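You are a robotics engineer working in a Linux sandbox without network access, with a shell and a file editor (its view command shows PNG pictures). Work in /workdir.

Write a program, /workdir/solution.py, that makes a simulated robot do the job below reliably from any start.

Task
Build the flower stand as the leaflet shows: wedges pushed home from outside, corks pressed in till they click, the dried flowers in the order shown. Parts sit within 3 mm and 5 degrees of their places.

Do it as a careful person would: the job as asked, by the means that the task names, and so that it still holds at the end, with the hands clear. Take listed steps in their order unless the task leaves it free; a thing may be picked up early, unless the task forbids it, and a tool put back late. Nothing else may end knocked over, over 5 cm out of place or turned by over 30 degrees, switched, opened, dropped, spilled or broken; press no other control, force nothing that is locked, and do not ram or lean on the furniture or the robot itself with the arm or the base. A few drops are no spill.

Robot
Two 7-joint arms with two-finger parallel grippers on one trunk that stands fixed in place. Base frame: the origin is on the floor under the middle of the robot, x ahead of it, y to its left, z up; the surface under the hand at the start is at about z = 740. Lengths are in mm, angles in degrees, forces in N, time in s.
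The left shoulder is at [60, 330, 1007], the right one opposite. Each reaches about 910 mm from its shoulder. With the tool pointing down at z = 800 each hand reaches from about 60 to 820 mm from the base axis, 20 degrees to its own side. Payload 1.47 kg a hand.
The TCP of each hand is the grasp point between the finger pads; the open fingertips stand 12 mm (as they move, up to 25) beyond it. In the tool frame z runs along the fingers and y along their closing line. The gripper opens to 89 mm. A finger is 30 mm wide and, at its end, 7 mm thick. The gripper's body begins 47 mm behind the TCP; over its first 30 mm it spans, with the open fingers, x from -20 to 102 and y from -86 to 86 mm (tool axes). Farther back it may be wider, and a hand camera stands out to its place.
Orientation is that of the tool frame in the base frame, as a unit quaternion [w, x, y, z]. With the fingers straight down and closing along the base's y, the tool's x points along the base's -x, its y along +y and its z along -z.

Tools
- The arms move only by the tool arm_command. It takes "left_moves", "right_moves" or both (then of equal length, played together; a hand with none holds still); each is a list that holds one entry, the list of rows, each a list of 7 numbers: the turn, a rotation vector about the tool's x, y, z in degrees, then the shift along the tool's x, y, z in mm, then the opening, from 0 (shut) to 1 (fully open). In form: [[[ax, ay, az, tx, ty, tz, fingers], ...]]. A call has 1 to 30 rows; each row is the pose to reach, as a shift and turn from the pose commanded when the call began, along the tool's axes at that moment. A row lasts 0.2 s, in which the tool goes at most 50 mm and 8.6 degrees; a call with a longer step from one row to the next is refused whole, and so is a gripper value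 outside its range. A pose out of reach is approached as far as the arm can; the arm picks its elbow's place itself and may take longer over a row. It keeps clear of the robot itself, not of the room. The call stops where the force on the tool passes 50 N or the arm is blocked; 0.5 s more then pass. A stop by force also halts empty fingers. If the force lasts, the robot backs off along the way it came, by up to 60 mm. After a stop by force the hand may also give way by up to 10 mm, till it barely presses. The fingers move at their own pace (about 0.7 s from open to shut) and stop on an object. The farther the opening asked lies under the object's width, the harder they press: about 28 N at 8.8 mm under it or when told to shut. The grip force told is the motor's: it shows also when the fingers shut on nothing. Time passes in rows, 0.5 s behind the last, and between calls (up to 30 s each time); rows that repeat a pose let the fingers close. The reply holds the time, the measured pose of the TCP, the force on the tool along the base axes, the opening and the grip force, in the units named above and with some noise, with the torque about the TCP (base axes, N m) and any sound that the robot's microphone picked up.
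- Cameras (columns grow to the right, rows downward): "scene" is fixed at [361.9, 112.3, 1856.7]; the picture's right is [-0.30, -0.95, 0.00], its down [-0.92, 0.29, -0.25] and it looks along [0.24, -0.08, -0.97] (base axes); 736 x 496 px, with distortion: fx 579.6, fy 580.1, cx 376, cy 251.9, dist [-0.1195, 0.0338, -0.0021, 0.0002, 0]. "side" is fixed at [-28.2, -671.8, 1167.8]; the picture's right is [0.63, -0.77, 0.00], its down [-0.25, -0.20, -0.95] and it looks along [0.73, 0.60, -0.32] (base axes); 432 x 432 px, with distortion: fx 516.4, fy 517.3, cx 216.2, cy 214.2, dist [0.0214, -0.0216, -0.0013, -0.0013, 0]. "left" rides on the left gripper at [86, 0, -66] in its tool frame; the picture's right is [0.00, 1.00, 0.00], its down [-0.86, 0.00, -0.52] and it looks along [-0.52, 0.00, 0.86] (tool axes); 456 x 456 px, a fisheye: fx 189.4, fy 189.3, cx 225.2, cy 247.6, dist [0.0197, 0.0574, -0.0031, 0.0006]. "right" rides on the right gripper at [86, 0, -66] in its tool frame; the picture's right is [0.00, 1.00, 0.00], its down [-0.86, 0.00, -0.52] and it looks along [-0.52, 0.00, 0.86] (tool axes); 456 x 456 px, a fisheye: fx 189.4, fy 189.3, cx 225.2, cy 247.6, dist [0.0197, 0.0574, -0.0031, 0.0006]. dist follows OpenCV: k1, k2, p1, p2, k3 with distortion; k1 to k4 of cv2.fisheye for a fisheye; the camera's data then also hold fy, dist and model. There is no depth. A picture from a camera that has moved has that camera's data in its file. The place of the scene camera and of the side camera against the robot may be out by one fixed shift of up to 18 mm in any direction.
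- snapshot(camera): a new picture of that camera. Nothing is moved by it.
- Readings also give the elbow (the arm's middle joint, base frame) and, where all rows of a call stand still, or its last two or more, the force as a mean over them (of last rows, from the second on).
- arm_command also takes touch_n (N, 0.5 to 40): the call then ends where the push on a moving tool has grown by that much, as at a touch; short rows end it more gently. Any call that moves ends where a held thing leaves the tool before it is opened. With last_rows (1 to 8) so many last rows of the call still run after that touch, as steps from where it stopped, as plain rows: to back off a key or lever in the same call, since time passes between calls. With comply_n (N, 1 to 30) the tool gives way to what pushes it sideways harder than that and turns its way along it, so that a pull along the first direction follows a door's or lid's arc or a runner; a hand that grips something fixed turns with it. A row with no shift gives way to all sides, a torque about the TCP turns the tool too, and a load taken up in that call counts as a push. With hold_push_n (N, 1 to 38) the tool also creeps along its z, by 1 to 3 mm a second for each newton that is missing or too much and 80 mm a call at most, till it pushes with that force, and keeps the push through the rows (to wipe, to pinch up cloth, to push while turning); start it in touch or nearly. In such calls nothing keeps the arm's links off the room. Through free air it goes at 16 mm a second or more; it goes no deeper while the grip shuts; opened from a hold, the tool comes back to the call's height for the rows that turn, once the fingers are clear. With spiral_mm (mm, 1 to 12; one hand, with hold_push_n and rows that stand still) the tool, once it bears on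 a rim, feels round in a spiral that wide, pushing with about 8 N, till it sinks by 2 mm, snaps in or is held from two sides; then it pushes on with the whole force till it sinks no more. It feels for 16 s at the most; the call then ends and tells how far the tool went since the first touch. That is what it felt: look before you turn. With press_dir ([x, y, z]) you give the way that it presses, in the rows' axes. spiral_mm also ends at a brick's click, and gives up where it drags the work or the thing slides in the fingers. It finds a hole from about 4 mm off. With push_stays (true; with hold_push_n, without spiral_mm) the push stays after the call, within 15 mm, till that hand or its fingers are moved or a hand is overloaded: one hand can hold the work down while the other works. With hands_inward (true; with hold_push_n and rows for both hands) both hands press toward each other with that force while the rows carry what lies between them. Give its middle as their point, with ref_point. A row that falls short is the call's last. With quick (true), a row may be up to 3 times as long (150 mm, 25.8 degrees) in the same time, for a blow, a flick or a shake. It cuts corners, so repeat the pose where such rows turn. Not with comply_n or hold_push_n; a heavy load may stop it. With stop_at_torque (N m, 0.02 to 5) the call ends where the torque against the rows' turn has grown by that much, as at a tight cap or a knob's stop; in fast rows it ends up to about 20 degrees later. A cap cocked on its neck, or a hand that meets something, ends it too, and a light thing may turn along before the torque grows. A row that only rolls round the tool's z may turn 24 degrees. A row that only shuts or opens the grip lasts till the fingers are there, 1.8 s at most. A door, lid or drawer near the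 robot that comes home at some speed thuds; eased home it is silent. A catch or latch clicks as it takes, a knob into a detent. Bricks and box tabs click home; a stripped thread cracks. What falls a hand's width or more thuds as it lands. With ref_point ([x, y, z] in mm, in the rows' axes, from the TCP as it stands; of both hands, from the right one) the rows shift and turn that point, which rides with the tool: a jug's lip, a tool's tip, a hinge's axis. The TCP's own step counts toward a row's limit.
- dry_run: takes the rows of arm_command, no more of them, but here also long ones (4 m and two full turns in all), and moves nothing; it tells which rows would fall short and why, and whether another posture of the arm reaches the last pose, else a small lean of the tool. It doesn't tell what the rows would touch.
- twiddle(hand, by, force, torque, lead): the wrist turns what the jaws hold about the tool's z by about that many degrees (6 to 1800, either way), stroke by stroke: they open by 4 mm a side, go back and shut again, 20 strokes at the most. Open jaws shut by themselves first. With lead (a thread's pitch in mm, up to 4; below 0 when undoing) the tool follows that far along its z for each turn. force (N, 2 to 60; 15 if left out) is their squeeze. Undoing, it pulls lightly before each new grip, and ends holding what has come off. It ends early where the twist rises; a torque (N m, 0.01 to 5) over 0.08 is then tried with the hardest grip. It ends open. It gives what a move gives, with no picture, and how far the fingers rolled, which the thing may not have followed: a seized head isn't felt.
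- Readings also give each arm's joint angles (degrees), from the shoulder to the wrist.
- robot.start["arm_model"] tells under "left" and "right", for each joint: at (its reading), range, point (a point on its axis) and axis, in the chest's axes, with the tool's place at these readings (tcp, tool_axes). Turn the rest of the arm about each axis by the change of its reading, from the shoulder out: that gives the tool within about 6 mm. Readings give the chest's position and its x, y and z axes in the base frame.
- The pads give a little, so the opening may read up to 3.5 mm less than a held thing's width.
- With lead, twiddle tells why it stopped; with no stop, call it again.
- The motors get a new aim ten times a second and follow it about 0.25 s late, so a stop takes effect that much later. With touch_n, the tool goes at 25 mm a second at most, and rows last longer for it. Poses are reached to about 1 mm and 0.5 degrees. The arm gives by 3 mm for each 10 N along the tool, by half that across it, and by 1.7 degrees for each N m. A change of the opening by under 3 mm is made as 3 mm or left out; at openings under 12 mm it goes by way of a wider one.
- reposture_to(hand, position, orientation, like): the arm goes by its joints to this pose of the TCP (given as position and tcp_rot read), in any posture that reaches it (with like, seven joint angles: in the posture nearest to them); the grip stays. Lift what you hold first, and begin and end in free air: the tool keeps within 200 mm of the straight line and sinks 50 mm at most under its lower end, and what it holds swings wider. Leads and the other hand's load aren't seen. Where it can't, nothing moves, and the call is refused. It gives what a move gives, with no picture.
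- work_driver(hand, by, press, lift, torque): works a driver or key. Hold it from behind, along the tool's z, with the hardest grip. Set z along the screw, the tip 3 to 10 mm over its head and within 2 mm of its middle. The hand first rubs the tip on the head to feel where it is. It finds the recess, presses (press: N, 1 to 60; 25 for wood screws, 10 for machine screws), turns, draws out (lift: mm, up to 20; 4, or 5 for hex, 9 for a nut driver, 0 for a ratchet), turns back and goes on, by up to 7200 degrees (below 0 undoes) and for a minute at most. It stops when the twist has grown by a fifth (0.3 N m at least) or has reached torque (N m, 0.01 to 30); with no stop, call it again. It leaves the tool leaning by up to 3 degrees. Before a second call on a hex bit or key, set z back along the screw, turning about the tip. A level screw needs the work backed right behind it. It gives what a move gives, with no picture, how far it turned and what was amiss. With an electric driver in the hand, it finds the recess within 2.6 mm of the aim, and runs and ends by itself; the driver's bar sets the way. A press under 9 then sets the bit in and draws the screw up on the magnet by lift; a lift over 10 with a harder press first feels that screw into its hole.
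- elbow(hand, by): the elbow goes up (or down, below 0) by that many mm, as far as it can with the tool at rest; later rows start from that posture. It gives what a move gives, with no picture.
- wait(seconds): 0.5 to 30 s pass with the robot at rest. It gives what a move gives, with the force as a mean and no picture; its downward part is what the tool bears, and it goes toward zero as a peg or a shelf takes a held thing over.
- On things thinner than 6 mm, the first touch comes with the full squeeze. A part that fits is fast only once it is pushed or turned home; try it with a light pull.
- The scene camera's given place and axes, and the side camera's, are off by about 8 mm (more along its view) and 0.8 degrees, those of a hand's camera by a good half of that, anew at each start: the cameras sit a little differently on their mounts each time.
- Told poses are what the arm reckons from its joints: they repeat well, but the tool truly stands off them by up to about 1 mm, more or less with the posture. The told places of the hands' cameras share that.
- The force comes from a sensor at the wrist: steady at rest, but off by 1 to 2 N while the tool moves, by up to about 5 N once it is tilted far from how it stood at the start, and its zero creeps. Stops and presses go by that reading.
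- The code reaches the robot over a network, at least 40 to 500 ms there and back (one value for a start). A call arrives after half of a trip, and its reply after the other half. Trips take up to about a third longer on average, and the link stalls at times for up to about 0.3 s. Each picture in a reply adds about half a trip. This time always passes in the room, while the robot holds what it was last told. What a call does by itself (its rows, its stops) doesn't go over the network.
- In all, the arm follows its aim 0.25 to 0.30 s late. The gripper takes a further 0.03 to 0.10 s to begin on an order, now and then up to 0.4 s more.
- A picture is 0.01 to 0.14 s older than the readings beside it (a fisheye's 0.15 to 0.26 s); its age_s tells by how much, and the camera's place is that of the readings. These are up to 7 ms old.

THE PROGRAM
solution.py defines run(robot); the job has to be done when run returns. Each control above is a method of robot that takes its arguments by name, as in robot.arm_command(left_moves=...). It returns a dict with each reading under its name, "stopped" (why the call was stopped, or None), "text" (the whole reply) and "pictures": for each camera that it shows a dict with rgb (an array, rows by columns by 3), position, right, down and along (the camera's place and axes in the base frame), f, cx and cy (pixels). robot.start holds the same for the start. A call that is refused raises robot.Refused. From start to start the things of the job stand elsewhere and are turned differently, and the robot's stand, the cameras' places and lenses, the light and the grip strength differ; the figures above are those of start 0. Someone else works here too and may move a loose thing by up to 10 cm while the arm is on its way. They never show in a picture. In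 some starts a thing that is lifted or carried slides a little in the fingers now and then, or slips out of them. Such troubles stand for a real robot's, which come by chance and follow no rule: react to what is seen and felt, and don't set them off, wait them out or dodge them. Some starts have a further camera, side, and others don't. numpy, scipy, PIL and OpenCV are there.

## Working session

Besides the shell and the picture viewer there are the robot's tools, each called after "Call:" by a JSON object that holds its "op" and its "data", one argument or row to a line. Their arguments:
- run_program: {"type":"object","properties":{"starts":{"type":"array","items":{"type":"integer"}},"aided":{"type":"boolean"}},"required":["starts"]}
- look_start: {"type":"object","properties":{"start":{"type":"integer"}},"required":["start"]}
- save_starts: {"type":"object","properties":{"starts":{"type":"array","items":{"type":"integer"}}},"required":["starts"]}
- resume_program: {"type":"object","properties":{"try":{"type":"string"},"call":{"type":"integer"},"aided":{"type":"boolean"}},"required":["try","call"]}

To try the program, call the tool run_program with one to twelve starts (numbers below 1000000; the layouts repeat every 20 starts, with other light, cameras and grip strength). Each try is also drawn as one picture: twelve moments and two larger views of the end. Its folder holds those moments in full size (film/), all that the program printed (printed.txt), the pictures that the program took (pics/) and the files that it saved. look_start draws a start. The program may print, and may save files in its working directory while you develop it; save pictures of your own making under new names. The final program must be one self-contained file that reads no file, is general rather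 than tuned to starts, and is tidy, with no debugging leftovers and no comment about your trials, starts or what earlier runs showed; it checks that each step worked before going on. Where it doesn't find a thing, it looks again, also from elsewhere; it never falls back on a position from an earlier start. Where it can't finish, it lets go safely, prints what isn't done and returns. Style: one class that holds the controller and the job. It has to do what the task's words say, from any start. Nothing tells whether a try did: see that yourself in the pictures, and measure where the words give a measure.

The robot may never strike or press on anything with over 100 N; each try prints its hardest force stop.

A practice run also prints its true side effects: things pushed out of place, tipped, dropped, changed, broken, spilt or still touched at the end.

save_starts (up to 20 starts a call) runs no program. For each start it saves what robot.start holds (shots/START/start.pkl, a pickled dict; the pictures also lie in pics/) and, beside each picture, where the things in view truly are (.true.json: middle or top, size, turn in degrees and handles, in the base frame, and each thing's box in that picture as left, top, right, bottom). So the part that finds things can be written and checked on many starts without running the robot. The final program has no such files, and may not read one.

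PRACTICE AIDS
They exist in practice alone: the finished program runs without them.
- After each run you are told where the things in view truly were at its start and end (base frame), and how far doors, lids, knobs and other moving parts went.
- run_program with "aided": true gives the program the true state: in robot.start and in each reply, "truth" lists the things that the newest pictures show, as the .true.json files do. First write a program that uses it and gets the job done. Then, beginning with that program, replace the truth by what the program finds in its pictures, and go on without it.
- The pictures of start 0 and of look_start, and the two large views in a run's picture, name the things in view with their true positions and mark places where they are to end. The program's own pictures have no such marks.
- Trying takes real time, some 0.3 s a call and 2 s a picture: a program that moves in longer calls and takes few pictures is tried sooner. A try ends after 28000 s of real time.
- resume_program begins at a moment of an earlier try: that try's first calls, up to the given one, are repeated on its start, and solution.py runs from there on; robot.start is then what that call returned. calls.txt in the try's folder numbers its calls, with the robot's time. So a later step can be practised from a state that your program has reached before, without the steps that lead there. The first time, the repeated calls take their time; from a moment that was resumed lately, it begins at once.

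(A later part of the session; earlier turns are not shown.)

```bash
cd /workdir; cat src/52_track.py
```

```text
    def lose(self, thing):
        thing.last, thing.was = self.middle(thing), thing.pose
        thing.pose, thing.seat, thing.clear = None, None, False

    def look(self, hand):
        picture = self.robot.snapshot(camera=hand)['pictures'][hand]
        return self.take_view(hand, picture)

    def look_from(self, hand, tool):
        self.travel(hand, tool)
        return self.look(hand)

    def survey(self):
        """Looks over the whole table with both hands for all that is lost, each time from other places."""
        if self.surveys == 6:
            self.setbacks = np.inf
            raise RuntimeError(', '.join(thing.kind for thing in self.things if thing.pose is None) + ' not found')
        self.surveys += 1
        views = [self.take_view(hand, picture) for hand, picture in self.state.get('pictures', {}).items()
                 if hand in HANDS]
        for hand, side in zip(HANDS, (1, -1)):
            self.openings[hand] = WIDEST
            for offset in SURVEY_ROUND * (1, side, 1) + (self.surveys > 1) * self.random.uniform(-50, 50, (5, 3)) * (1, 1, 0):
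                tool = tool_pose(SURVEYED[hand] + offset, heading(-offset), 6) @ shift(-86, 0, 66)
                if self.postures(hand, [tool])[1][0] < np.inf:
                    views.append(self.look_from(hand, tool))
        self.keep('survey', views)  #DBG
        if self.plinth.pose is None and not self.stand()[1:]:
            self.calibrate(views)
        self.recheck(views)
        self.find_lost(views, np.zeros(3), np.inf)
        for thing in self.things:
            if thing.pose is None and 'tray' in thing.kind:
                thing.pose = thing.was
        self.breadth += [y for thing in self.known() for y in carry(thing.pose, thing.shape.corners)[:, 1]]
        self.note_seats()
        self.report('survey', self.things)  #DBG

    def recheck(self, views):
        """Loses those things that the views show not to be where they were."""
        for thing in self.obstacles():
            if not among(thing, self.stand()) and self.fill(thing, views) < -0.2:
                self.log('gone', thing.kind, self.fill(thing, views))  #DBG
                self.lose(thing)

    def inspect(self, sought):
        """Looks closely, from three sides, at the place where a thing was lost, for it and for others lost near by."""
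        place, sought.last = sought.last, None
        place[2] = min(place[2], max(TABLE, self.relief(self.obstacles())[-1].ravel()[cells(place)]) + 30)
        hand, tools = self.vantages(HANDS, place, 3)
        views = [self.look_from(hand, tool) for tool in tools]
        self.keep('inspect', views, place=place)  #DBG
        self.recheck(views)
        lost = [thing for thing in self.things if thing.pose is None]
        near = [thing for thing in lost if thing is sought or thing.last is not None and norm((thing.last - place)[:2]) < 140]
        self.find_lost(views, place, 140, [thing.kind for thing in near])
        for thing in lost:
            thing.clear = thing.pose is not None and norm(self.middle(thing) - place) < 60
            if thing.pose is not None or thing.last is not None and norm((thing.last - place)[:2]) < 60:
                thing.last = None
        self.note_seats()
        self.report('inspect', lost)  #DBG

    def confirm(self, thing, view):
        """Fits a thing anew just before it is taken, and makes sure that it still is where it was."""
        before, others = thing.pose, self.known(thing)
        if thing.level:
            free = freedom([thing], pose(self.middle(thing)), (2.5, 2.5, 0.3), (0.03, 0.03, 3))
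        elif thing.kind in FLOWERS:
            free = freedom([thing], thing.pose @ shift(z=25), 0.7, (1, 1, 0.1))
        else:
            free = freedom([thing], pose(self.middle(thing)), 1, 1)
        self.keep('confirm', [view], thing=thing)  #DBG
        samples = self.fit([thing], [view], [free], STAGES if thing.shape.colour != 'slate' else FINE_STAGES, others)
        thing.edges, thing.fill = self.agreement(samples, [thing]), self.fill(thing, [view])
        self.log('confirm', thing.kind, 'edges %.2f fill %.2f moved %.1f' % (thing.edges, thing.fill, apart(before, thing.pose)))  #DBG
        self.report('confirm', [thing])  #DBG
        faint = thing.clear or thing.kind == 'tube'
        doubtful = thing.edges < (0.35 if not faint else 0.3 if thing.fill < -0.1 else 0.18)
        if doubtful or norm(carry(before, thing.shape.middle) - self.middle(thing)) > 4:
            self.lose(thing)
            self.recheck([view])
            raise RuntimeError(f'the {thing.kind} is not where it was')

    # ------------------------------------------------------------ keeping track of the stand

    def nominal(self, kind, seat, short=0.0):
        """The pose of a part in its seat, or so far short of it, by the plinth alone."""
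        return self.plinth.pose @ STEPS[kind].seats[seat] @ pose(short * unit(STEPS[kind].entry))

    def holder(self, kind, seat):
        """The part of the stand that takes a part in this seat."""
        return min([thing for thing in self.stand() if thing.kind == STEPS[kind].into] or [self.plinth],
                   key=lambda thing: apart(thing.pose, self.nominal(kind, seat)))

    def seat_pose(self, kind, seat, short=0.0):
        """The pose of a part in its seat, or so far short of it, by the part that takes it."""
        holder = self.holder(kind, seat)
        off = pose() if holder is self.plinth else holder.pose @ inverse(self.nominal(holder.kind, holder.seat))
        return off @ self.nominal(kind, seat, short)

    def free_seats(self, kind):
        return [seat for seat in range(len(STEPS[kind].seats)) if all(thing.seat != seat for thing in self.of_kind(kind))]

    def note_seats(self):
        """Counts those things to the stand that were found in a seat."""
        for thing in self.obstacles():
            if thing.kind in STEPS and thing.seat is None and self.plinth.pose is not None:
                for seat in self.free_seats(thing.kind):
                    off = inverse(self.nominal(thing.kind, seat)) @ thing.pose
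                    slack = 9 if thing.kind in ('wedge', 'tube', *FLOWERS) else 4.5
                    if norm(carry(off, thing.shape.middle) - thing.shape.middle) < slack and off[2, 2] > 0.99:
                        thing.seat, thing.pose = seat, self.nominal(thing.kind, seat)
                        if thing.kind == 'wedge':
                            thing.short, thing.home = max(0, off[0, 3]), thing.home and off[0, 3] < 2

    def fit_stand(self, place, views, stages, taken=None):
        """Fits the stand to the views from this pose of the plinth, and with it the load if it is taken so."""
        parts, before = self.stand(), [thing.pose for thing in self.things]
        self.plinth.pose = pose((*place[:2, 3], TABLE)) @ turn(Z, heading(place[:, 0]))
        for thing in parts[1:]:
            thing.pose = self.nominal(thing.kind, thing.seat, thing.short)
        freedoms = [freedom(parts, self.plinth.pose, (4, 4, 0.5), (0.15, 0.15, 3))]
        freedoms += [freedom([thing], thing.pose, *STEPS[thing.kind].slack) for thing in parts[1:]]
        freedoms += [freedom([view], None, 0.7, 0.15) for view in views[1:]]
        if taken is not None:
            thing, tool = self.load.thing, self.tool(self.load.hand)
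            thing.pose, parts = tool @ inverse(taken), parts + [thing]
            freedoms.append(freedom([thing], tool @ shift(z=15), (0.6, 0.4, 0.6), (0.3, 0.5, 0.3)))
        samples = self.fit(parts, views, freedoms, stages, self.known(*parts))
        result = Record(score=self.agreement(samples, parts), parts=parts, poses=[thing.pose for thing in parts],
                        edges=[self.agreement(samples, [thing]) for thing in parts], taken=taken,
                        seen=[sum(edges.trust.sum() for edges in samples if edges.thing is thing) for thing in parts])
        for thing, old in zip(self.things, before):
            thing.pose = old
        return result

    def search_stand(self, views):
        """The pose of the plinth, some way from where it was, in which the whole stand best matches the views."""
        parts, poses = self.stand()[:7], self.plinth.pose[None]
        for view in views:
            self.cover(view, [])
        for size, count in ((70, 1500), (25, 100), (10, 50), (4, 50)):
            steps = size * self.random.normal(size=(count * len(poses), 3))
            poses = np.repeat(poses, count, 0) @ motions(steps * (1, 1, 0), steps * (0, 0, 0.4))
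            gains = sum(self.silhouette(thing.shape, poses @ inverse(self.plinth.pose) @ thing.pose, views, 2)[0]
                        for thing in parts)
            poses = poses[np.argsort(-gains)[:6]]
        return poses[0]

    def slid_grasp(self, views, stages):
        """How the load sits in the hand if it is free to have slid and swung between the fingers."""
        thing, tool = Record(**vars(self.load.thing)), self.tool(self.load.hand)
        free = freedom([thing], tool @ shift(z=15), (4, 0.4, 4), (0.4, 8, 0.4))
        self.fit([thing], views, [free], stages, self.obstacles())
        return inverse(thing.pose) @ tool

    def sight(self, views, *guesses):
        """Finds the stand, and what a hand holds, precisely; returns whether enough of the stand was in view."""
        self.keep('sight', views, guesses=guesses)  #DBG
        start, taken = self.plinth.pose, self.load.taken if self.load else None
        fits = [self.fit_stand(place, views, FINE_STAGES, taken) for place in (start, *guesses)]
        if self.load and sum(fits[0].seen[:-1]) < 60:
            self.log('sight skipped', round(sum(fits[0].seen[:-1])))  #DBG
            return False
        for searching in (False, True):
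            best = max(fits, key=lambda fit: fit.score)
            if not searching or best.score < 0.4:
                place = self.fit_stand(self.search_stand(views) if searching else start, views, WIDE_STAGES).poses[0]
                fits.append(self.fit_stand(place, views, FINE_STAGES, taken))
                fits[-1].score -= 0.01 + 5 / (sum(fits[-1].seen) + 5)
        best = max(fits, key=lambda fit: fit.score)
        if self.load and self.load.thing.kind not in FLOWERS:
            slid = max((self.fit_stand(best.poses[0], views, FINE_STAGES, self.slid_grasp(views, stages))
                        for stages in (WIDE_STAGES, SHADE_STAGES)), key=lambda fit: fit.edges[-1])
            self.log('slid', '%.2f %.2f' % (best.edges[-1], slid.edges[-1]), (slid.poses[-1] - best.poses[-1])[:3, 3].round(1), turn_between(best.poses[-1], slid.poses[-1]).round(1))  #DBG
            if slid.edges[-1] > best.edges[-1] + (0.1 if self.load.missed else 0.2) and slid.seen[-1] > 15:
                best = slid
        self.log('sight', ' '.join('%.2f' % fit.score for fit in fits), 'SLID' * (best.taken is not taken), 'moved %.1f' % apart(start, best.poses[0]), ' '.join('%s %.2f/%d' % (thing.kind[:4], e, n) for thing, e, n in zip(best.parts, best.edges, best.seen)))  #DBG
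        if best.score < 0.25:
            raise RuntimeError('the stand is not to be made out')
        for thing, place, edges, seen in zip(best.parts, best.poses, best.edges, best.seen):
            thing.pose, thing.edges, thing.seen = place, edges, seen
        if self.load:
            self.load.grasp.pose, self.load.taken = inverse(best.poses[-1]) @ self.tool(self.load.hand), best.taken
        self.report('sight', [best.parts[0], best.parts[-1]])  #DBG
        return True

    def is_missing(self, thing, views, closely):
        """Whether the views speak against a part being in its seat; glass is too faint there to tell."""
        fill = self.fill(thing, views)
        if thing.kind == 'tube' or not closely:
            return thing.kind != 'tube' and fill < -0.45 and thing.edges < 0.2
        return (thing.edges < 0.3 and fill < -0.1 or thing.edges < 0.47 and fill < -0.45
                or thing.kind == 'post' and thing.edges < 0.18 and thing.seen > 25)

    def check_seated(self, things, views):
        """Makes sure that these parts are to be seen in their seats."""
        self.sight(views)
        self.log('check', ' '.join('%s %.2f/%.2f' % (thing.kind[:4], thing.edges, self.fill(thing, views)) for thing in things))  #DBG
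        missing = [thing for thing in things if self.is_missing(thing, views, len(things) == 1)]
        for thing in missing:
            self.lose(thing)
        if missing:
            raise RuntimeError(f'the {missing[0].kind} is not in its seat')
```

```bash
cd /workdir; cat src/55_plan.py
```

```text
    # ------------------------------------------------------------ planning

    def shoulder(self, hand):
        return self.arms[hand].points[0]

    def reach_costs(self, hand, tools, heights, *ways):
        """The strain of each tool pose and of the poses on the ways from it; infinite where the arm can't do them."""
        costs = np.full(len(tools), np.inf)
        near = np.flatnonzero(norm(tools[:, :3, 3] - 170 * tools[:, :3, 2] - self.shoulder(hand)) < 735)
        if len(near):
            joints, strain = self.postures(hand, tools[near])
            strain += 0.004 * np.abs(joints - self.joints(hand)).sum(1)
            costs[near] = np.where(self.arm_room(heights, hand, joints) > 8, strain, np.inf)
            for way in ways:
                fine = costs[near] < np.inf
                near, joints = near[fine], joints[fine]
                if len(near):
                    farther, strain = self.postures(hand, way[near], joints)
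                    costs[near] += np.where(self.arm_room(heights, hand, farther) > 8, 0.3 * strain, np.inf)
        return costs

    def hold_costs(self, places, options, maps, away, seated=False):
        """What it costs to hold a thing, by place, hand, grasp and symmetry; places holds the symmetries of each.

        The hand has to come and go both along its own axis and by the shift away, which is in the thing's frame at
        a seat and else in the base frame.
        """
        shorts = [pose(unit(away) * (grasp.short or 0) * seated) for grasp in options]
        tools = places[:, None] @ np.array([short @ grasp.pose for short, grasp in zip(shorts, options)])[:, None]
        lifted = tools.copy()
        lifted[..., :3, 3] += places[:, None, :, :3, :3] @ away if seated else away
        lean, roll = np.degrees(np.arccos(np.clip(-tools[..., 2, 2], -1, 1))), np.degrees(np.abs(tools[..., 2, 1]))
        room = np.full(lean.shape, np.inf)
        for k, grasp in enumerate(options):
            cloud = gripper_cloud(grasp.opening, grasp.width, STAND_OFF)
            left = (lean[:, k] < 93) & (roll[:, k] < 25) & (grasp.short is not None or not seated)
            for heights, cost in zip(maps, (13, 8, 3, 1, 0)):
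                for poses in (tools, lifted)[:1 + away[:2].any()]:
                    if left.any():
                        left[left] = self.headroom(heights, poses[:, k][left], cloud) > 0.8
                room[:, k][left] = cost * (0.4 if seated else 1) + grasp.cost / 2
        costs, clear = np.full((2, *room.shape), np.inf), room < np.inf
        tools, lifted = tools[clear], lifted[clear]
        for cost, hand in zip(costs, HANDS):
            cost[clear] = self.reach_costs(hand, tools, maps[-1], lifted, tools @ shift(z=-STAND_OFF))
        noise = self.random.exponential(0.01 + min(self.setbacks, 3), (2, 1, *room.shape[1:]))
        return np.moveaxis(costs + room + (lean / 70) ** 2 + (roll / 7) ** 2 + noise, 0, 1)

    def best_hold(self, places, options, maps):
        """The hand, the grasp and the one of the places that suit best."""
        costs = self.hold_costs(places[None], options, maps, 30 * Z)[0]
        if costs.min() == np.inf:
            raise RuntimeError('no hand gets at it')
        hand, grasp, place = np.unravel_index(costs.argmin(), costs.shape)
        return HANDS[hand], options[grasp], place

    def free_table(self, things, lowest=TABLE):
        """A flat map of how far each point is from these things, the leaflet, and ground under the lowest height."""
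        heights = self.relief(things)[0]
        free = ((lowest <= heights) & (heights <= TABLE)).astype(np.uint8)
        return cv2.distanceTransform(free, cv2.DIST_L2, 5).ravel()

    def parking_places(self, thing, count):
        """Random poses in which the thing may be put down on the bare table, many of them at its front edge."""
        model, random, ways = thing.shape, self.random, STEPS[thing.kind].parked
        if thing.pose[2, 2] < 0.9 and not self.load or self.giving_up:
            ways = [*ways, pose(axes=thing.pose[:3, :3])]
        spots = random.uniform((self.edge + 50, -450, 0), (790, 450, 0), (30 * count, 3))
        if thing.kind in ('wedge', 'sign'):
            spots[::2, 0] = self.edge + random.uniform(30, 44, 15 * count)
        places = motions(spots, np.outer(random.uniform(0, 360, len(spots)), Z))
        places = places @ random.choice(ways, len(spots)) @ pose(-model.middle)
        points = carry_all(places, np.r_[model.corners, random.choice(model.cloud, 50)])
        places[:, 2, 3] += TABLE - points[:, :len(model.corners), 2].min(1)
        room = np.minimum(self.free_table(self.known(thing))[cells(points)], 520 - np.abs(points[..., 1]))
        return places[room.min(1) > 20][:count]

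    @staticmethod
    def variants(thing):
        """The poses in which the thing looks as it does now; the first of a round thing has its y level."""
        spin = heading(thing.pose[2]) if len(thing.shape.symmetries) > 2 else 0
        return thing.pose @ turn(Z, spin) @ thing.shape.symmetries

    def plan(self, thing, parks=0, more=()):
        """The first move on the cheapest way of a thing to a seat, over so many places on the table if that helps.

        It tells the hand and the grasp, which may be one of those more, the thing's pose as it is to be taken, and
        where it goes: to a seat, turned by a symmetry, if its turn has come, or else to a place on the table.
        """
        model, maps, seats = thing.shape, self.relief(self.known(thing)), self.free_seats(thing.kind)
        usual, poses = len(GRASPS[thing.kind]), self.variants(thing)
        options = GRASPS[thing.kind] + ([self.load.grasp] if self.load else list(more))
        if self.load:
            source = np.full((2, len(options), 1), np.inf)
            source[HANDS.index(self.load.hand), -1] = 0
        else:
            source = self.hold_costs(poses[None], options, maps, 60 * Z)[0]
            source[..., 1:] += DETOUR / 2 * (thing.kind == 'sign')
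        goals = np.array([self.seat_pose(thing.kind, seat) @ model.symmetries for seat in seats])
        seating = self.hold_costs(goals, options, maps, STEPS[thing.kind].entry, True)
        due = thing.kind == self.open_step()[0] and not self.giving_up
        totals = [np.where(due, seating + source.min(2)[..., None] + (self.load.handicap if self.load else 0), np.inf)]
        if parks and source.min() < np.inf:
            places = self.parking_places(thing, parks)[:, None] @ model.symmetries[::1 + len(poses) // 12]
            parking = self.hold_costs(places, options, maps, 60 * Z)
            own = parking[:, :, :usual].min(3).reshape(len(places), -1)
            if thing.kind in FLOWERS:
                parking = self.hold_costs(shift(z=8) @ places, options, maps, 60 * Z)
            onward = DETOUR + (own + seating[:, :, :usual].min((0, 3)).ravel()).min(1)
            onward = np.minimum(onward, DETOUR + (own + (own + onward[:, None]).min(0)).min(1))
            onward = onward if due and not more else np.minimum(onward, 60)
            totals.append(parking + source.min(2)[..., None] + onward[:, None, None, None])
        total = min(totals, key=np.min)
        place, hand, grasp, symmetry = np.unravel_index(total.argmin(), total.shape)
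        move = Record(cost=total.min(), thing=thing, hand=HANDS[hand], grasp=options[grasp], seat=None,
                      pose=poses[source[hand, grasp].argmin()])
        if total is totals[0]:
            move.seat, move.symmetry = seats[place], model.symmetries[symmetry]
        else:
            move.place = places[place, symmetry]
        return move

    def loose_grasps(self, thing):
        """Random grasps from above that get some hold of the thing as it lies: enough to take it to a freer place."""
        random, count = self.random, 9000 // min(len(thing.shape.symmetries), 8)
        points = carry(thing.pose, random.permutation(thing.shape.cloud)[:600])
        lines = [heading(axis) for other in (thing, *self.of_kind('parts tray')) if other.pose is not None
                 for axis in other.pose[:3, :3].T if abs(axis[2]) < 0.6]
        yaws = random.choice(lines, count) + 7.5 * random.integers(48, size=count) * (random.random(count) < 0.8)
        leans = random.choice((0, 0, 6, 12, 20, 30, 45), count) * random.choice((-1, 1), count)
        tips = (motions(random.choice(points, count), np.outer(yaws + 90 * random.integers(4, size=count), Z))
                @ motions(random.uniform((-14, 0, -10), (14, 0, -2), (count, 3)), np.outer(180 - leans, Y)))
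        tips[:, 2, 3] = np.maximum(tips[:, 2, 3], max(TABLE, points[:, 2].min()) + 1.3 + 16 * np.abs(tips[:, 2, 0]))
        found = []
        for tip in tips:
            local = (points - tip[:3, 3]) @ tip[:3, :3]
            between = local[(np.abs(local[:, 0]) < 17) & (local[:, 2] < 0.5)]
            if len(between) < 10 or local[:, 2].min() < -42:
                continue
            ends = between[:, 1].min(), between[:, 1].max()
            on_pads = between[(np.abs(between[:, 0]) < 11) & (between[:, 2] < -2.5)]
            patches = [on_pads[np.abs(on_pads[:, 1] - end) < 0.6] for end in ends]
            if all(map(len, patches)):
                a, b = (patch.mean(0) for patch in patches)
                width, askew = 2 * round((ends[1] - ends[0]) / 2), norm((a - b) * (1, 0, 1)) / norm(a - b)
                lever = norm(carry(tip, (a + b) / 2) - self.middle(thing))
                if 4 < width < 70 and askew < 0.5:
                    grip = inverse(self.variants(thing)[0]) @ tip @ shift(0, sum(ends) / 2, -fingertip(width))
                    found.append(Record(pose=grip, width=width, least=2, opening=width + 8, short=None,
                                        cost=8 * askew + (lever / 25) ** 2 - 14 / max(a[2], b[2])))
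        return found

    def way_out(self, thing, *waiting):
        """A move that takes the thing out of a tight spot, or one that first takes away what is in the way of that."""
        near = [(norm((self.middle(other) - self.middle(thing))[:2]), other)
                for other in self.known(thing, *waiting, *self.stand()) if other.kind in STEPS]
        near = [other for distance, other in sorted(near, key=lambda pair: pair[0]) if distance < 220]
        options, costs = GRASPS[thing.kind] + ([] if thing.kind in FLOWERS else self.loose_grasps(thing)), []
        for count in range(len(near) + 1):
            maps = self.relief(self.known(thing, *near[:count]))
            costs.append(self.hold_costs(self.variants(thing)[None], options, maps, 60 * Z).min((0, 1, 3)))
            if costs[-1].min() < 9:
                break
        count = np.argmin(np.min(costs, 1) + 4 * np.sqrt(np.arange(len(costs))))
        self.log('way out', thing.kind, len(options), np.min(costs, 1).round(1), [other.kind for other in near[:count]])  #DBG
        if count:
            return self.way_out(near[count - 1], thing, *waiting)
        return self.plan(thing, 150, [options[k] for k in np.argsort(costs[0])[:12]])

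    def vantages(self, hands, point, count, leans=(0, 25), backs=(55, 80, 115, 160, 210)):
        """A hand and poses of its tool from which it sees the point closely and from different sides."""
        rows = np.array([(yaw, lean, back) for yaw in range(0, 360, 20) for lean in leans for back in backs])
        tools = np.array([tool_pose(point, yaw, lean) @ shift(-20, 0, -back) for yaw, lean, back in rows])
        rays = carry_all(tools, np.array([[86, 0, -66]]))[:, 0] - point
        heights, cloud = self.relief(self.obstacles())[-1], gripper_cloud(WIDEST, 0)
        clear = self.headroom(np.maximum(heights, self.safe_height() - 20), tools, cloud) > 20
        hidden = self.depth(point, unit(rays), self.obstacles(), 2.0) < norm(rays)
        choices = []
        for hand in hands:
            costs = rows[:, 2] / 25 + 6 * hidden + self.reach_costs(hand, tools, heights) + self.random.random(len(rows))
            joints = self.postures(hand, tools)[0]
            costs[~clear] = np.inf
            chosen, total = [], 0
            for _ in range(count):
                chosen, total = chosen + [costs.argmin()], total + costs.min()
                costs = costs + 25 * np.maximum(0, unit(rays) @ unit(rays[chosen[-1]]) - 0.6)
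            chosen.sort(key=lambda k: joints[k, 6] * -np.sign(self.joints(hand)[6]))
            choices.append((total, hand, tools[chosen]))
        total, hand, tools = min(choices, key=lambda choice: choice[0])
        if total == np.inf:
            raise RuntimeError('no camera gets a view')
        self.openings[hand] = WIDEST
        return hand, tools

    def site_costs(self, sites, free):
        """How unhandy it is to build with the plinth at each of the poses."""
        parts, rails = (min(HANDS, key=lambda hand: norm(self.shoulder(hand) - self.middle(self.of_kind(kind)[0])))
                        if self.of_kind(kind)[0].pose is not None else side
                        for kind, side in (('parts tray', 'right'), ('dark rail', 'left')))
        row = carry_all(sites, np.array([(x, ROW_Y, 0) for x in (-135, 0, 135)]))
        reaches = np.c_[norm((row - self.shoulder(parts))[..., :2]) - 640, norm((row[:, 1] - self.shoulder(rails))[:, :2]) - 650]
        facing = dot(sites[:, :2, 1], unit((row[:, 1] - self.shoulder(parts) * (1, 0.5, 0))[:, :2]))
        tall = self.free_table([thing for thing in self.known(*self.stand()) if thing.kind in FLOWERS], 0)
        return ((np.maximum(reaches, 0) / 30) ** 2).sum(1) + 8 * (1 - facing) \
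            + (np.maximum(0, 130 - tall[cells(row)].min(1)) / 30) ** 2 \
            + np.maximum(0, 30 - free[cells(carry_all(sites, self.plinth.shape.corners))].min(1)) / 12

    def plan_drag(self, post):
        """A hand, its grasp of the post and the plinth's way to a handier place; None if there is none."""
        shares, start = np.linspace(0, 1, 19)[:, None], self.plinth.pose
        free, outline = self.free_table(self.known(*self.stand())), surface([block(244, 100, 0, 0)], 12)
        outline = outline[(np.abs(outline[:, :2]) > (121, 49)).any(1)].astype(np.float32)
        begin = np.array([*start[:2, 3], heading(start[:, 0])])
        ends = self.random.uniform((self.edge + 60, -220, begin[2] - 215), (720, 220, begin[2] + 215), (20000, 3))
        costs = self.site_costs(self.planar(ends), free) + np.abs(ends - begin) @ (0.002, 0.002, 0.003)
        fits = free[cells(carry_all(self.planar(ends), outline))].min(1) > 10
        useful = np.flatnonzero(fits & (costs < self.site_costs(start[None], free)[0] - 1))
        chosen = np.repeat(useful[np.argsort(costs[useful])][:1500], 4)
        middles = (begin + ends[chosen]) / 2 + self.random.normal(size=(len(chosen), 3)) * (70, 70, 40) * (np.arange(len(chosen)) % 4)[:, None] / 2
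        ways = (1 - shares) ** 2 * begin + 2 * shares * (1 - shares) * middles[:, None] + shares ** 2 * ends[chosen, None]
        ways = self.planar(ways.reshape(-1, 3)).reshape(-1, len(shares), 4, 4)
        room = np.array([free[cells(carry_all(way, outline))].min(1) for way in ways.astype(np.float32)]).reshape(-1, len(shares))
        ways = ways[(room >= np.minimum(8, room[:, :1] - 0.5 + 40 * shares.T)).all(1)]
        heights = self.relief(self.known(*self.stand()))[-1]
        grips = STEPS['post'].seats[post.seat] @ np.array([grasp.pose for grasp in DRAGS])
        for way in ways[np.unique(np.geomspace(1, max(1, len(ways)), 25).astype(int)) - 1] if len(ways) else []:
            tools, choices = way[::3] @ grips[:, None], []
            for hand in HANDS:
                joints, strain = self.postures(hand, tools.reshape(-1, 4, 4))
                leaps = np.abs(np.diff(joints.reshape(len(DRAGS), -1, 7), axis=1)).max((1, 2))
                strain = np.where(leaps < 80, strain.reshape(len(DRAGS), -1).max(1), np.inf)
                choices += [(cost, hand, grasp) for cost, grasp, poses in zip(strain, DRAGS, tools) if cost < 10
                            and self.headroom(heights, poses, gripper_cloud(grasp.opening, grasp.width, STAND_OFF)).min() > 5]
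            if choices:
                return *min(choices, key=lambda choice: choice[0])[1:], way
        return None

    @staticmethod
    def planar(rows):
        """Poses on the table from rows of x, y and yaw."""
        return motions(np.c_[rows[:, :2], np.full(len(rows), TABLE)], np.outer(rows[:, 2], Z))
```

```bash
cd /workdir; cat src/60_job.py src/80_dbg.py src/90_run.py src/91_dbgrun.py
```

```text
    # ------------------------------------------------------------ taking and putting

    def close_on(self, hand, grasp, goal, floor=0.0):
        """Goes from the stand-off to a grasp and shuts the fingers; returns whether they hold that width.

        Fingertips that would end just above the floor of a thin thing feel for it first.
        """
        if self.feel(hand, 3, goal @ shift(z=-40), goal) < 2.5 or self.feel(hand, 4, goal) < 2.5:
            gap = carry(self.tool(hand), oblong(30, grasp.width, fingertip(grasp.width)))[:, 2].min() - floor
            if 0.5 < gap < 4:
                self.go(hand, moved(self.tool(hand), -gap * Z), pace=1, touch_n=2)
            self.grip(hand, 0)
            if grasp.least < self.width(hand) < grasp.width + 3:
                return True
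        self.let_go(hand, grasp.opening)
        return False

    def let_go(self, hand, opening):
        self.load, self.openings[hand], tool = None, opening, self.tool(hand)
        self.go(hand, tool, tool, tool @ shift(z=-STAND_OFF), pace=16)

    def pick(self, move):
        thing, hand, grasp = move.thing, move.hand, move.grasp
        thing.pose, self.openings[hand] = move.pose, grasp.opening
        self.confirm(thing, self.look_from(hand, thing.pose @ grasp.pose @ shift(z=-STAND_OFF)))
        goal, floor = thing.pose @ grasp.pose, self.relief(self.known(thing))[0].ravel()[cells(self.middle(thing))]
        thin = thing.kind in ('wedge', 'sign', *FLOWERS) and abs(thing.pose[2, 2]) < 0.5
        if not self.close_on(hand, grasp, goal, floor * thin):
            thing.misses += 1
            self.lose(thing)
            raise RuntimeError(f'the fingers missed the {thing.kind}')
        taken = grasp.pose @ pose((inverse(goal) @ self.tool(hand))[:3, 3] * (1, 0, 1))
        self.load = Record(thing=thing, hand=hand, grasp=Record(**{**vars(grasp), 'pose': taken}), taken=taken,
                           handicap=0, missed=False)
        thing.home, thing.misses = False, 0
        self.go(hand, moved(self.tool(hand), 45 * Z), pace=12)

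    def park(self, move):
        """Puts the load down on the table, to be taken in another way."""
        thing, hand, grasp = self.load.thing, self.load.hand, self.load.grasp
        goal = move.place @ grasp.pose
        self.travel(hand, moved(goal, 25 * Z))
        self.feel(hand, 3, moved(goal, -5 * Z))
        self.let_go(hand, grasp.opening)
        self.lose(thing)

    def aim(self, move, short, aside=0.0):
        """The tool's pose with the load so far short of its seat."""
        return self.seat_pose(move.thing.kind, move.seat, short) @ shift(y=aside) @ move.symmetry @ self.load.grasp.pose

    def sight_from_beside(self, hand):
        """Holds the load to one side, where there is room, for the camera to see the stand past it and the hand."""
        tool, heights = self.tool(hand), self.relief(self.obstacles())[-1]
        ways = np.array([[tool @ shift(y=side * step) for step in (20, 40, 60)] for side in (-1, 1)])
        costs = self.reach_costs(hand, ways[:, -1], heights)
        costs[[self.headroom(heights, way, self.bulk(hand)).min() < 3 for way in ways]] = np.inf
        if costs.min() < np.inf:
            self.follow(hand, ways[costs.argmin(), -1])
        self.sight([self.look(hand)])
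        self.follow(hand, tool)

    def line_up(self, move):
        """Looks and corrects till the load hangs before its seat."""
        hand, start = move.hand, norm(STEPS[move.thing.kind].entry)
        for _ in range(4):
            if 'rail' in move.thing.kind or not self.sight([self.look(hand)]):
                self.sight_from_beside(hand)
            if apart(self.tool(hand), self.aim(move, start)) < 2.5:
                return
            if apart(self.tool(hand), self.aim(move, start)) > 12:
                raise RuntimeError('the stand or the load has moved')
            self.go(hand, self.aim(move, start))

    def lower_in(self, move, attempt, aside):
        """Lowers the load into its seat; returns whether it went in, or else lifts it off the rim.

        A rail that lands on one post swings in the fingers under a light push, so it is first dipped a little only.
        """
        hand, kind, short = move.hand, move.thing.kind, move.grasp.short
        start, across = norm(STEPS[kind].entry), unit(np.cross(self.tool(hand)[:3, 1], Z))
        aside = aside @ (across, np.cross(Z, across))
        above, dipped, goal = (moved(self.aim(move, height), aside) for height in (start - 7, start - 16, short or -3))
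        self.go(hand, above, pace=5)
        unloaded, left, enough = self.force(hand)[2], np.inf, {'tube': 15, 'sign': 7.5 - short}.get(kind, 7.5)
        if 'rail' not in kind or self.feel(hand, 4, dipped) < 2.5 and self.force(hand)[2] < unloaded + 1.3:
            left = self.feel(hand, 3 if kind in FLOWERS else 5, goal)
            if left > 6 and kind not in FLOWERS:
                left = self.feel(hand, 7, goal)
            if left > enough and attempt % 2 and kind in ('post', 'sign'):
                self.push_down(hand, 7, spiral_mm=3)
                self.go(hand, moved(self.tool(hand), 3.5 * Z))
                left = self.tool(hand)[2, 3] - goal[2, 3]
        self.log('lowered', move.thing.kind, 'left %.1f' % left, aside.round(1))  #DBG
        if left < enough:
            return True
        self.go(hand, moved(self.tool(hand), (above[2, 3] + 7 - self.tool(hand)[2, 3]) * Z), pace=15)
        return False

    def stands_out(self, wedge, seat):
        """How far a wedge is from being home."""
        return (inverse(self.seat_pose('wedge', seat)) @ wedge.pose)[0, 3]

    def slide_in(self, move, attempt, aside):
        """Slides a wedge into its post; returns whether it went in, or else draws it back.

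        After a miss its tip first feels for the top of the rail. The stand yields before a wedge that misses, so it
        is the camera that tells.
        """
        hand, way, rise = move.hand, self.seat_pose('wedge', move.seat)[:3, 0], aside[1]
        before, goal = (self.aim(move, short, aside[0]) for short in (28, move.grasp.short))
        if attempt:
            self.go(hand, moved(self.tool(hand), 5 * Z), moved(before, 5 * Z), pace=5)
            if self.go(hand, moved(before, -8 * Z), pace=1.5, touch_n=2.5) > 1.5:
                rise += (self.tool(hand) - before)[2, 3] + 2
        self.go(hand, moved(before, rise * Z), pace=5)
        self.feel(hand, 5, moved(before, rise * Z - way), moved(goal, rise * Z))
        self.sight([self.look(hand)], *[moved(self.plinth.pose, -pushed * way) for pushed in range(4, 30, 4)])
        out = self.stands_out(move.thing, move.seat)
        self.log('wedge out %.1f rise %.1f' % (out, rise), aside)  #DBG
        if out > 11.5:
            self.go(hand, moved(self.tool(hand), (34 - out) * (way + Z / 16)), pace=10)
        return out <= 11.5

    def seat(self, move):
        """Puts the load in its seat, lets go of it and makes sure that it stays there."""
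        thing, hand = move.thing, move.hand
        self.travel(hand, self.aim(move, norm(STEPS[thing.kind].entry)))
        for attempt, aside in enumerate(STEPS[thing.kind].asides):
            self.line_up(move)
            if (self.slide_in if thing.kind == 'wedge' else self.lower_in)(move, attempt, aside):
                break
            self.load.missed = True
        else:
            self.load.handicap += 30
            raise RuntimeError(f'the {thing.kind} does not go in')
        self.load, thing.seat, opening = None, move.seat, move.grasp.opening
        thing.short = self.stands_out(thing, move.seat) if thing.kind == 'wedge' else 0
        if thing.kind in FLOWERS:
            *steps, opening = np.linspace(12, 2 * thing.shape.corners[:, 0].max() + 5, 4)
            for step in steps:
                self.grip(hand, step)
        self.let_go(hand, opening)
        self.check_seated([thing], [self.look(hand)])

    # ------------------------------------------------------------ the steps

    def drag(self, post):
        """Slides the plinth, by a post that stands in it, to where both hands can work on it."""
        plan = self.plan_drag(post)
        if plan:
            hand, grasp, way = plan
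            grip, self.openings[hand] = STEPS['post'].seats[post.seat] @ grasp.pose, grasp.opening
            self.log('drag', hand, way[0][:2, 3].round(), round(heading(way[0][:, 0])), way[-1][:2, 3].round(), round(heading(way[-1][:, 0])))  #DBG
            self.rest(other_hand(hand))
            self.sight([self.look_from(hand, self.plinth.pose @ grip @ shift(z=-STAND_OFF))])
            if apart(self.plinth.pose, way[0]) > 5:
                raise RuntimeError('the stand has moved')
            if not self.close_on(hand, grasp, self.plinth.pose @ grip):
                self.lose(post)
                raise RuntimeError('the fingers missed the post')
            start = self.tool(hand)
            self.go(hand, *[moved(place @ grip, (start - place @ grip)[2, 3] * Z) for place in way[1:]], pace=25)
            for thing in self.stand():
                thing.pose = self.tool(hand) @ inverse(start) @ thing.pose
            self.let_go(hand, grasp.opening)
            self.check_seated([post], [self.look(hand)])
        post.home = True

    def work_on(self, thing, options, *left_out):
        """Brings a hand over a seated part; returns it with its grasp and the pose at which it does its work."""
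        symmetries = thing.shape.symmetries
        hand, grasp, k = self.best_hold(self.seat_pose(thing.kind, thing.seat) @ symmetries, options,
                                        self.relief(self.known(thing, *left_out)))
        self.openings[hand], grip = grasp.opening, symmetries[k] @ grasp.pose
        goal = self.seat_pose(thing.kind, thing.seat) @ grip
        self.check_seated([thing], [self.look_from(hand, goal @ shift(z=-40))])
        if apart(goal, self.seat_pose(thing.kind, thing.seat) @ grip) > 12:
            raise RuntimeError('the stand has moved')
        return hand, grasp, self.seat_pose(thing.kind, thing.seat) @ grip

    def pinch(self, wedge):
        """Pushes a wedge home, with one finger on its head and the other behind the post.

        That may jolt the other wedge loose, which therefore gets a second push.
        """
        hand, grasp, goal = self.work_on(wedge, PINCHES, self.holder('wedge', wedge.seat))
        if wedge.short > 3 or self.stands_out(wedge, wedge.seat) > 3:
            for other in self.of_kind('wedge'):
                if other.home:
                    other.short, other.home = 2.5, False
        self.log('pinch out %.1f' % self.stands_out(wedge, wedge.seat))  #DBG
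        if self.feel(hand, 4, goal @ shift(z=-25), goal) < 2.5:
            self.grip(hand, 0)
            for _ in range(3):
                if self.width(hand) > 31.5:
                    self.grip(hand, self.width(hand) + 6)
                    self.grip(hand, 0)
        width = self.width(hand)
        self.let_go(hand, grasp.opening)
        self.log('pinched', width)  #DBG
        if width < 27:
            self.lose(wedge)
        if not 27 <= width < 31.5:
            raise RuntimeError('the wedge is not home')
        wedge.short, wedge.home = 0, True
        self.check_seated([wedge], [self.look(hand)])

    def press(self, cork):
        """Presses a cork in, ever harder, till it clicks. The arm bends outward under the push, and aims against that."""
        hand, _, goal = self.work_on(cork, PRESSES)
        self.clicked, last = False, 0
        if self.feel(hand, 3, moved(goal, 15 * Z), moved(goal, -4 * Z)) < 8:
            inward = unit((self.shoulder(hand) - goal[:3, 3]) * (1, 1, 0))
            for force in (16, 27, 38):
                if not self.clicked:
                    self.push_down(hand, force, 0.15 * (force - last) * inward)
                    last = force
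            if not self.clicked:
                self.go(hand, moved(self.tool(hand), -4 * Z), moved(self.tool(hand), -4 * Z), pace=1)
        self.go(hand, moved(self.tool(hand), 0.5 * last * Z), moved(self.tool(hand), (30 + 0.5 * last) * Z), pace=10)
        self.log('pressed', last, self.clicked)  #DBG
        if not self.clicked:
            raise RuntimeError('the cork did not click')
        cork.home = True

    def fetch(self, things):
        """Brings one of these parts to a seat, or a stage nearer to it, or out of the way."""
        if any(map(self.doubt, things)):
            return
        for parks in (0, 250):
            move = min((self.plan(thing, parks) for thing in things), key=lambda move: move.cost + 8 * move.pose[2, 2])
            if move.cost < DETOUR + 4:
                break
        if not self.load and (move.cost > 3 * DETOUR or move.thing.misses > 1):
            other = min(map(self.way_out, things), key=lambda move: move.cost)
            move = other if other.cost < np.inf else move
            if self.doubt(move.thing):
                return
        self.log('PLAN', move.thing.kind, move.hand, 'seat', move.seat, 'cost %.1f' % move.cost, 'grasp', [g is move.grasp for g in GRASPS[move.thing.kind] + [move.grasp]].index(True), 'loose' * (move.grasp.least == 2), self.middle(move.thing).round(), 'park %s' % move.place[:3, 3].round() if move.seat is None else '')  #DBG
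        if move.cost == np.inf:
            for thing in things:
                thing.clear = False
            raise RuntimeError(f'no way was found to move the {move.thing.kind}')
        if not self.load:
            self.pick(move)
        (self.park if move.seat is None else self.seat)(move)

    def doubt(self, thing):
        """Has a thing looked at closely, with its like beside it, unless it is upright and not tiny; tells if so."""
        plain = thing.kind != 'wedge' and thing.pose[2, 2] > 0.99 and (thing.level or thing.kind in FLOWERS)
        if self.load or thing.clear or plain:
            return False
        place = self.middle(thing)
        for other in self.known(*self.stand()):
            if other.kind == thing.kind and norm(self.middle(other) - place) < 40:
                self.lose(other)
        return True

    def clutter(self):
        """The loose parts that lie on the plinth or lean on it."""
        return [thing for thing in self.known(*self.stand()) if thing.kind in STEPS
                and (np.abs(carry(inverse(self.plinth.pose) @ thing.pose, thing.shape.cloud)[:, :2]) < (120, 48)).all(1).any()]

    def open_step(self):
        """The kind of part that the leaflet asks for next, and the seated part of it that isn't yet home."""
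        for kind in STEPS:
            loose = [thing for thing in self.of_kind(kind) if thing.seat is not None and not thing.home
                     and kind in ('post', 'wedge', 'cork')]
            if loose or self.free_seats(kind):
                return kind, (loose or [None])[0]
        return None, None

    def next_step(self):
        """Does what is next to do; returns whether the stand is done."""
        lost = [thing for thing in self.things if thing.pose is None and thing.last is not None]
        kind, loose = self.open_step()
        due = [thing for thing in self.known(*self.stand()) if thing.kind == kind]
        if self.load:
            self.fetch([self.load.thing])
        elif self.plinth.pose is None or any(thing.kind in FLAT_THINGS for thing in lost):
            self.survey()
        elif lost:
            self.inspect(lost[0])
        elif kind and not (loose or due):
            self.survey()
        elif self.clutter():
            self.fetch(self.clutter())
        elif loose:
            {'post': self.drag, 'wedge': self.pinch, 'cork': self.press}[kind](loose)
        elif kind:
            self.fetch(due)
        else:
            hand, tools = self.vantages(HANDS, carry(self.plinth.pose, (0, -15, 90)), 2, (25, 45), (115, 160, 210))
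            self.check_seated(self.stand()[1:], [self.look_from(hand, tool) for tool in tools])
            return True
        return False

    def withdraw(self):
        """Puts down what a hand still holds, and takes both hands clear."""
        for hand in HANDS * 2:
            try:
                if self.load:
                    move = self.plan(self.load.thing, 250)
                    self.park(move) if move.cost < np.inf else self.set_down()
                self.rest(hand)
            except Exception as trouble:
                print('While withdrawing:', trouble)

    def set_down(self):
        hand = self.load.hand
        self.feel(hand, 3, moved(self.tool(hand), (TABLE - self.tool(hand)[2, 3]) * Z))
        self.let_go(hand, self.load.grasp.opening)

    def build(self):
        done, trouble = False, 'too many steps'
        for _ in range(200):
            try:
                done = self.next_step()
            except Exception as setback:
                self.setbacks, trouble = self.setbacks + 1, setback
                self.log('SETBACK', setback, *[] if type(setback) is RuntimeError else ['CRASH', __import__('traceback').format_exc()])  #DBG
                if self.load:
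                    self.load.handicap += 10
            if done or self.setbacks > 25:
                break
        self.setbacks, self.giving_up = 0, True
        self.withdraw()
        if done:
            print('The flower stand is built.')
        else:
            left = [kind for kind in STEPS if self.free_seats(kind) or kind == self.open_step()[0]]
            print(f'Not done: {", ".join(left) or "the last check"} ({trouble}).')

    def log(self, *words):
        if not hasattr(self, 'file'):
            self.file = open('log.txt', 'w')
        print('%6.1f' % self.state['time'], *words, file=self.file, flush=True)

    def after_call(self, control, arguments):
        s = self.state
        self.calls = getattr(self, 'calls', 0) + 1
        hand = arguments.get('hand') or [k for k in arguments if k.endswith('_moves')][0][:-6]
        rows = arguments.get(hand + '_moves', [[]])[0]
        extra = {k: v for k, v in arguments.items() if k in ('touch_n', 'hold_push_n', 'spiral_mm')}
        tool = self.tool(hand)
        self.log('   #%d' % self.calls, hand[0], 'rows%d' % len(rows) if rows else 'repost', *['%s=%s' % kv for kv in extra.items()], np.round(tool[:3, 3], 1), 'lean %.0f' % np.degrees(np.arccos(np.clip(-tool[2, 2], -1, 1))), 'J', np.round(self.joints(hand)).astype(int), 'F', s[hand + '_wrist_force'], 'T', s.get(hand + '_wrist_torque'), 'w', self.width(hand), (s['stopped'] or '')[:110], s.get('heard') or '')

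    def look(self, hand):
        reply = self.robot.snapshot(camera=hand)
        self.calls = getattr(self, 'calls', 0) + 1
        view = self.take_view(hand, reply['pictures'][hand])
        view.call, view.width = self.calls, self.width(hand)
        tr = reply.get('truth') or []
        tr = tr['things'] if isinstance(tr, dict) and 'things' in tr else tr
        if isinstance(tr, dict):
            tr = [t for v in tr.values() for t in (v['things'] if isinstance(v, dict) else v)]
        view.truth = tr
        self.log('   #%d' % self.calls, 'look', hand)
        return view

    def keep(self, tag, views, **more):
        import pickle
        if not hasattr(self, 'kept'):
            self.kept, self.count = open('kept.pkl', 'wb'), 0
        self.count += 1
        self.truth = [t for view in views for t in getattr(view, 'truth', [])]
        strip = lambda t: {k: v for k, v in vars(t).items() if k != 'shape'}
        index = lambda thing: [thing is t for t in self.things].index(True)
        if 'thing' in more:
            more['thing'] = index(more['thing'])
        pickle.dump(dict(tag=tag, n=self.count, more=more, things=[strip(t) for t in self.things], edge=self.edge, breadth=self.breadth, mounts=self.mounts, whites=self.whites,
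                         state={k: v for k, v in self.state.items() if k not in ('pictures', 'truth')}, openings=self.openings,
                         load=self.load and dict(thing=index(self.load.thing), hand=self.load.hand, taken=self.load.taken, grasp=vars(self.load.grasp), handicap=self.load.handicap, missed=self.load.missed),
                         views=[dict(hand=v.hand, call=getattr(v, 'call', 0), tool=v.gripper.pose, width=getattr(v, 'width', 89), truth=getattr(v, 'truth', []),
                                     lens={k: x for k, x in v.lens.items() if k != 'rgb'}) for v in views]), self.kept)
        self.kept.flush()
        self.log('  keep', self.count, tag)

    def report(self, tag, things):
        names = {'plinth': 'stand plinth', 'post': 'stepped post', 'tube': 'glass tube', 'sign': 'slate sign', **{f: f + ' stem' for f in FLOWERS}}
        words = []
        for thing in things:
            if thing.pose is None:
                words.append(thing.kind + ' LOST')
                continue
            corners = thing.shape.corners
            centre, tilt = carry(thing.pose, (corners.min(0) + corners.max(0)) / 2), np.degrees(np.arccos(np.clip(thing.pose[2, 2], -1, 1)))
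            word = '%s (%.1f %.1f %.1f) y%.0f t%.0f%s' % (thing.kind, *centre, heading(thing.pose[:, 0]), tilt, 'L' if thing.level else '')
            true = [t for t in self.truth if t['name'] == names.get(thing.kind, thing.kind)]
            if true:
                t = min(true, key=lambda t: norm(centre - t['centre']))
                n = 360 / len(thing.shape.symmetries)
                word += ' ERR[%.1f %.1f %.1f y%.0f t%.0f]' % (*(centre - t['centre']), (heading(thing.pose[:, 0]) - t['yaw'] + n / 2) % n - n / 2 if n > 20 and tilt < 45 else 0, tilt - t['tilt'])
            words.append(word)
        self.log(' ', tag, ' | '.join(words))


def run(robot):
    StandBuilder(robot).build()


LIMIT = 1750


def run(robot):
    import traceback, time
    builder = StandBuilder(robot)
    step = builder.next_step
    def limited():
        if builder.state['time'] > LIMIT or builder.setbacks > 10:
            builder.setbacks = np.inf
            raise RuntimeError('debug time limit')
        return step()
    builder.next_step = limited
    try:
        builder.build()
    except Exception:
        builder.log(traceback.format_exc())
        print('CRASH', traceback.format_exc()[-300:])
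    builder.log('END cpu %.0f' % time.process_time())
    print('t', builder.state['time'], 'setbacks', open('log.txt').read().count('SETBACK'))
```

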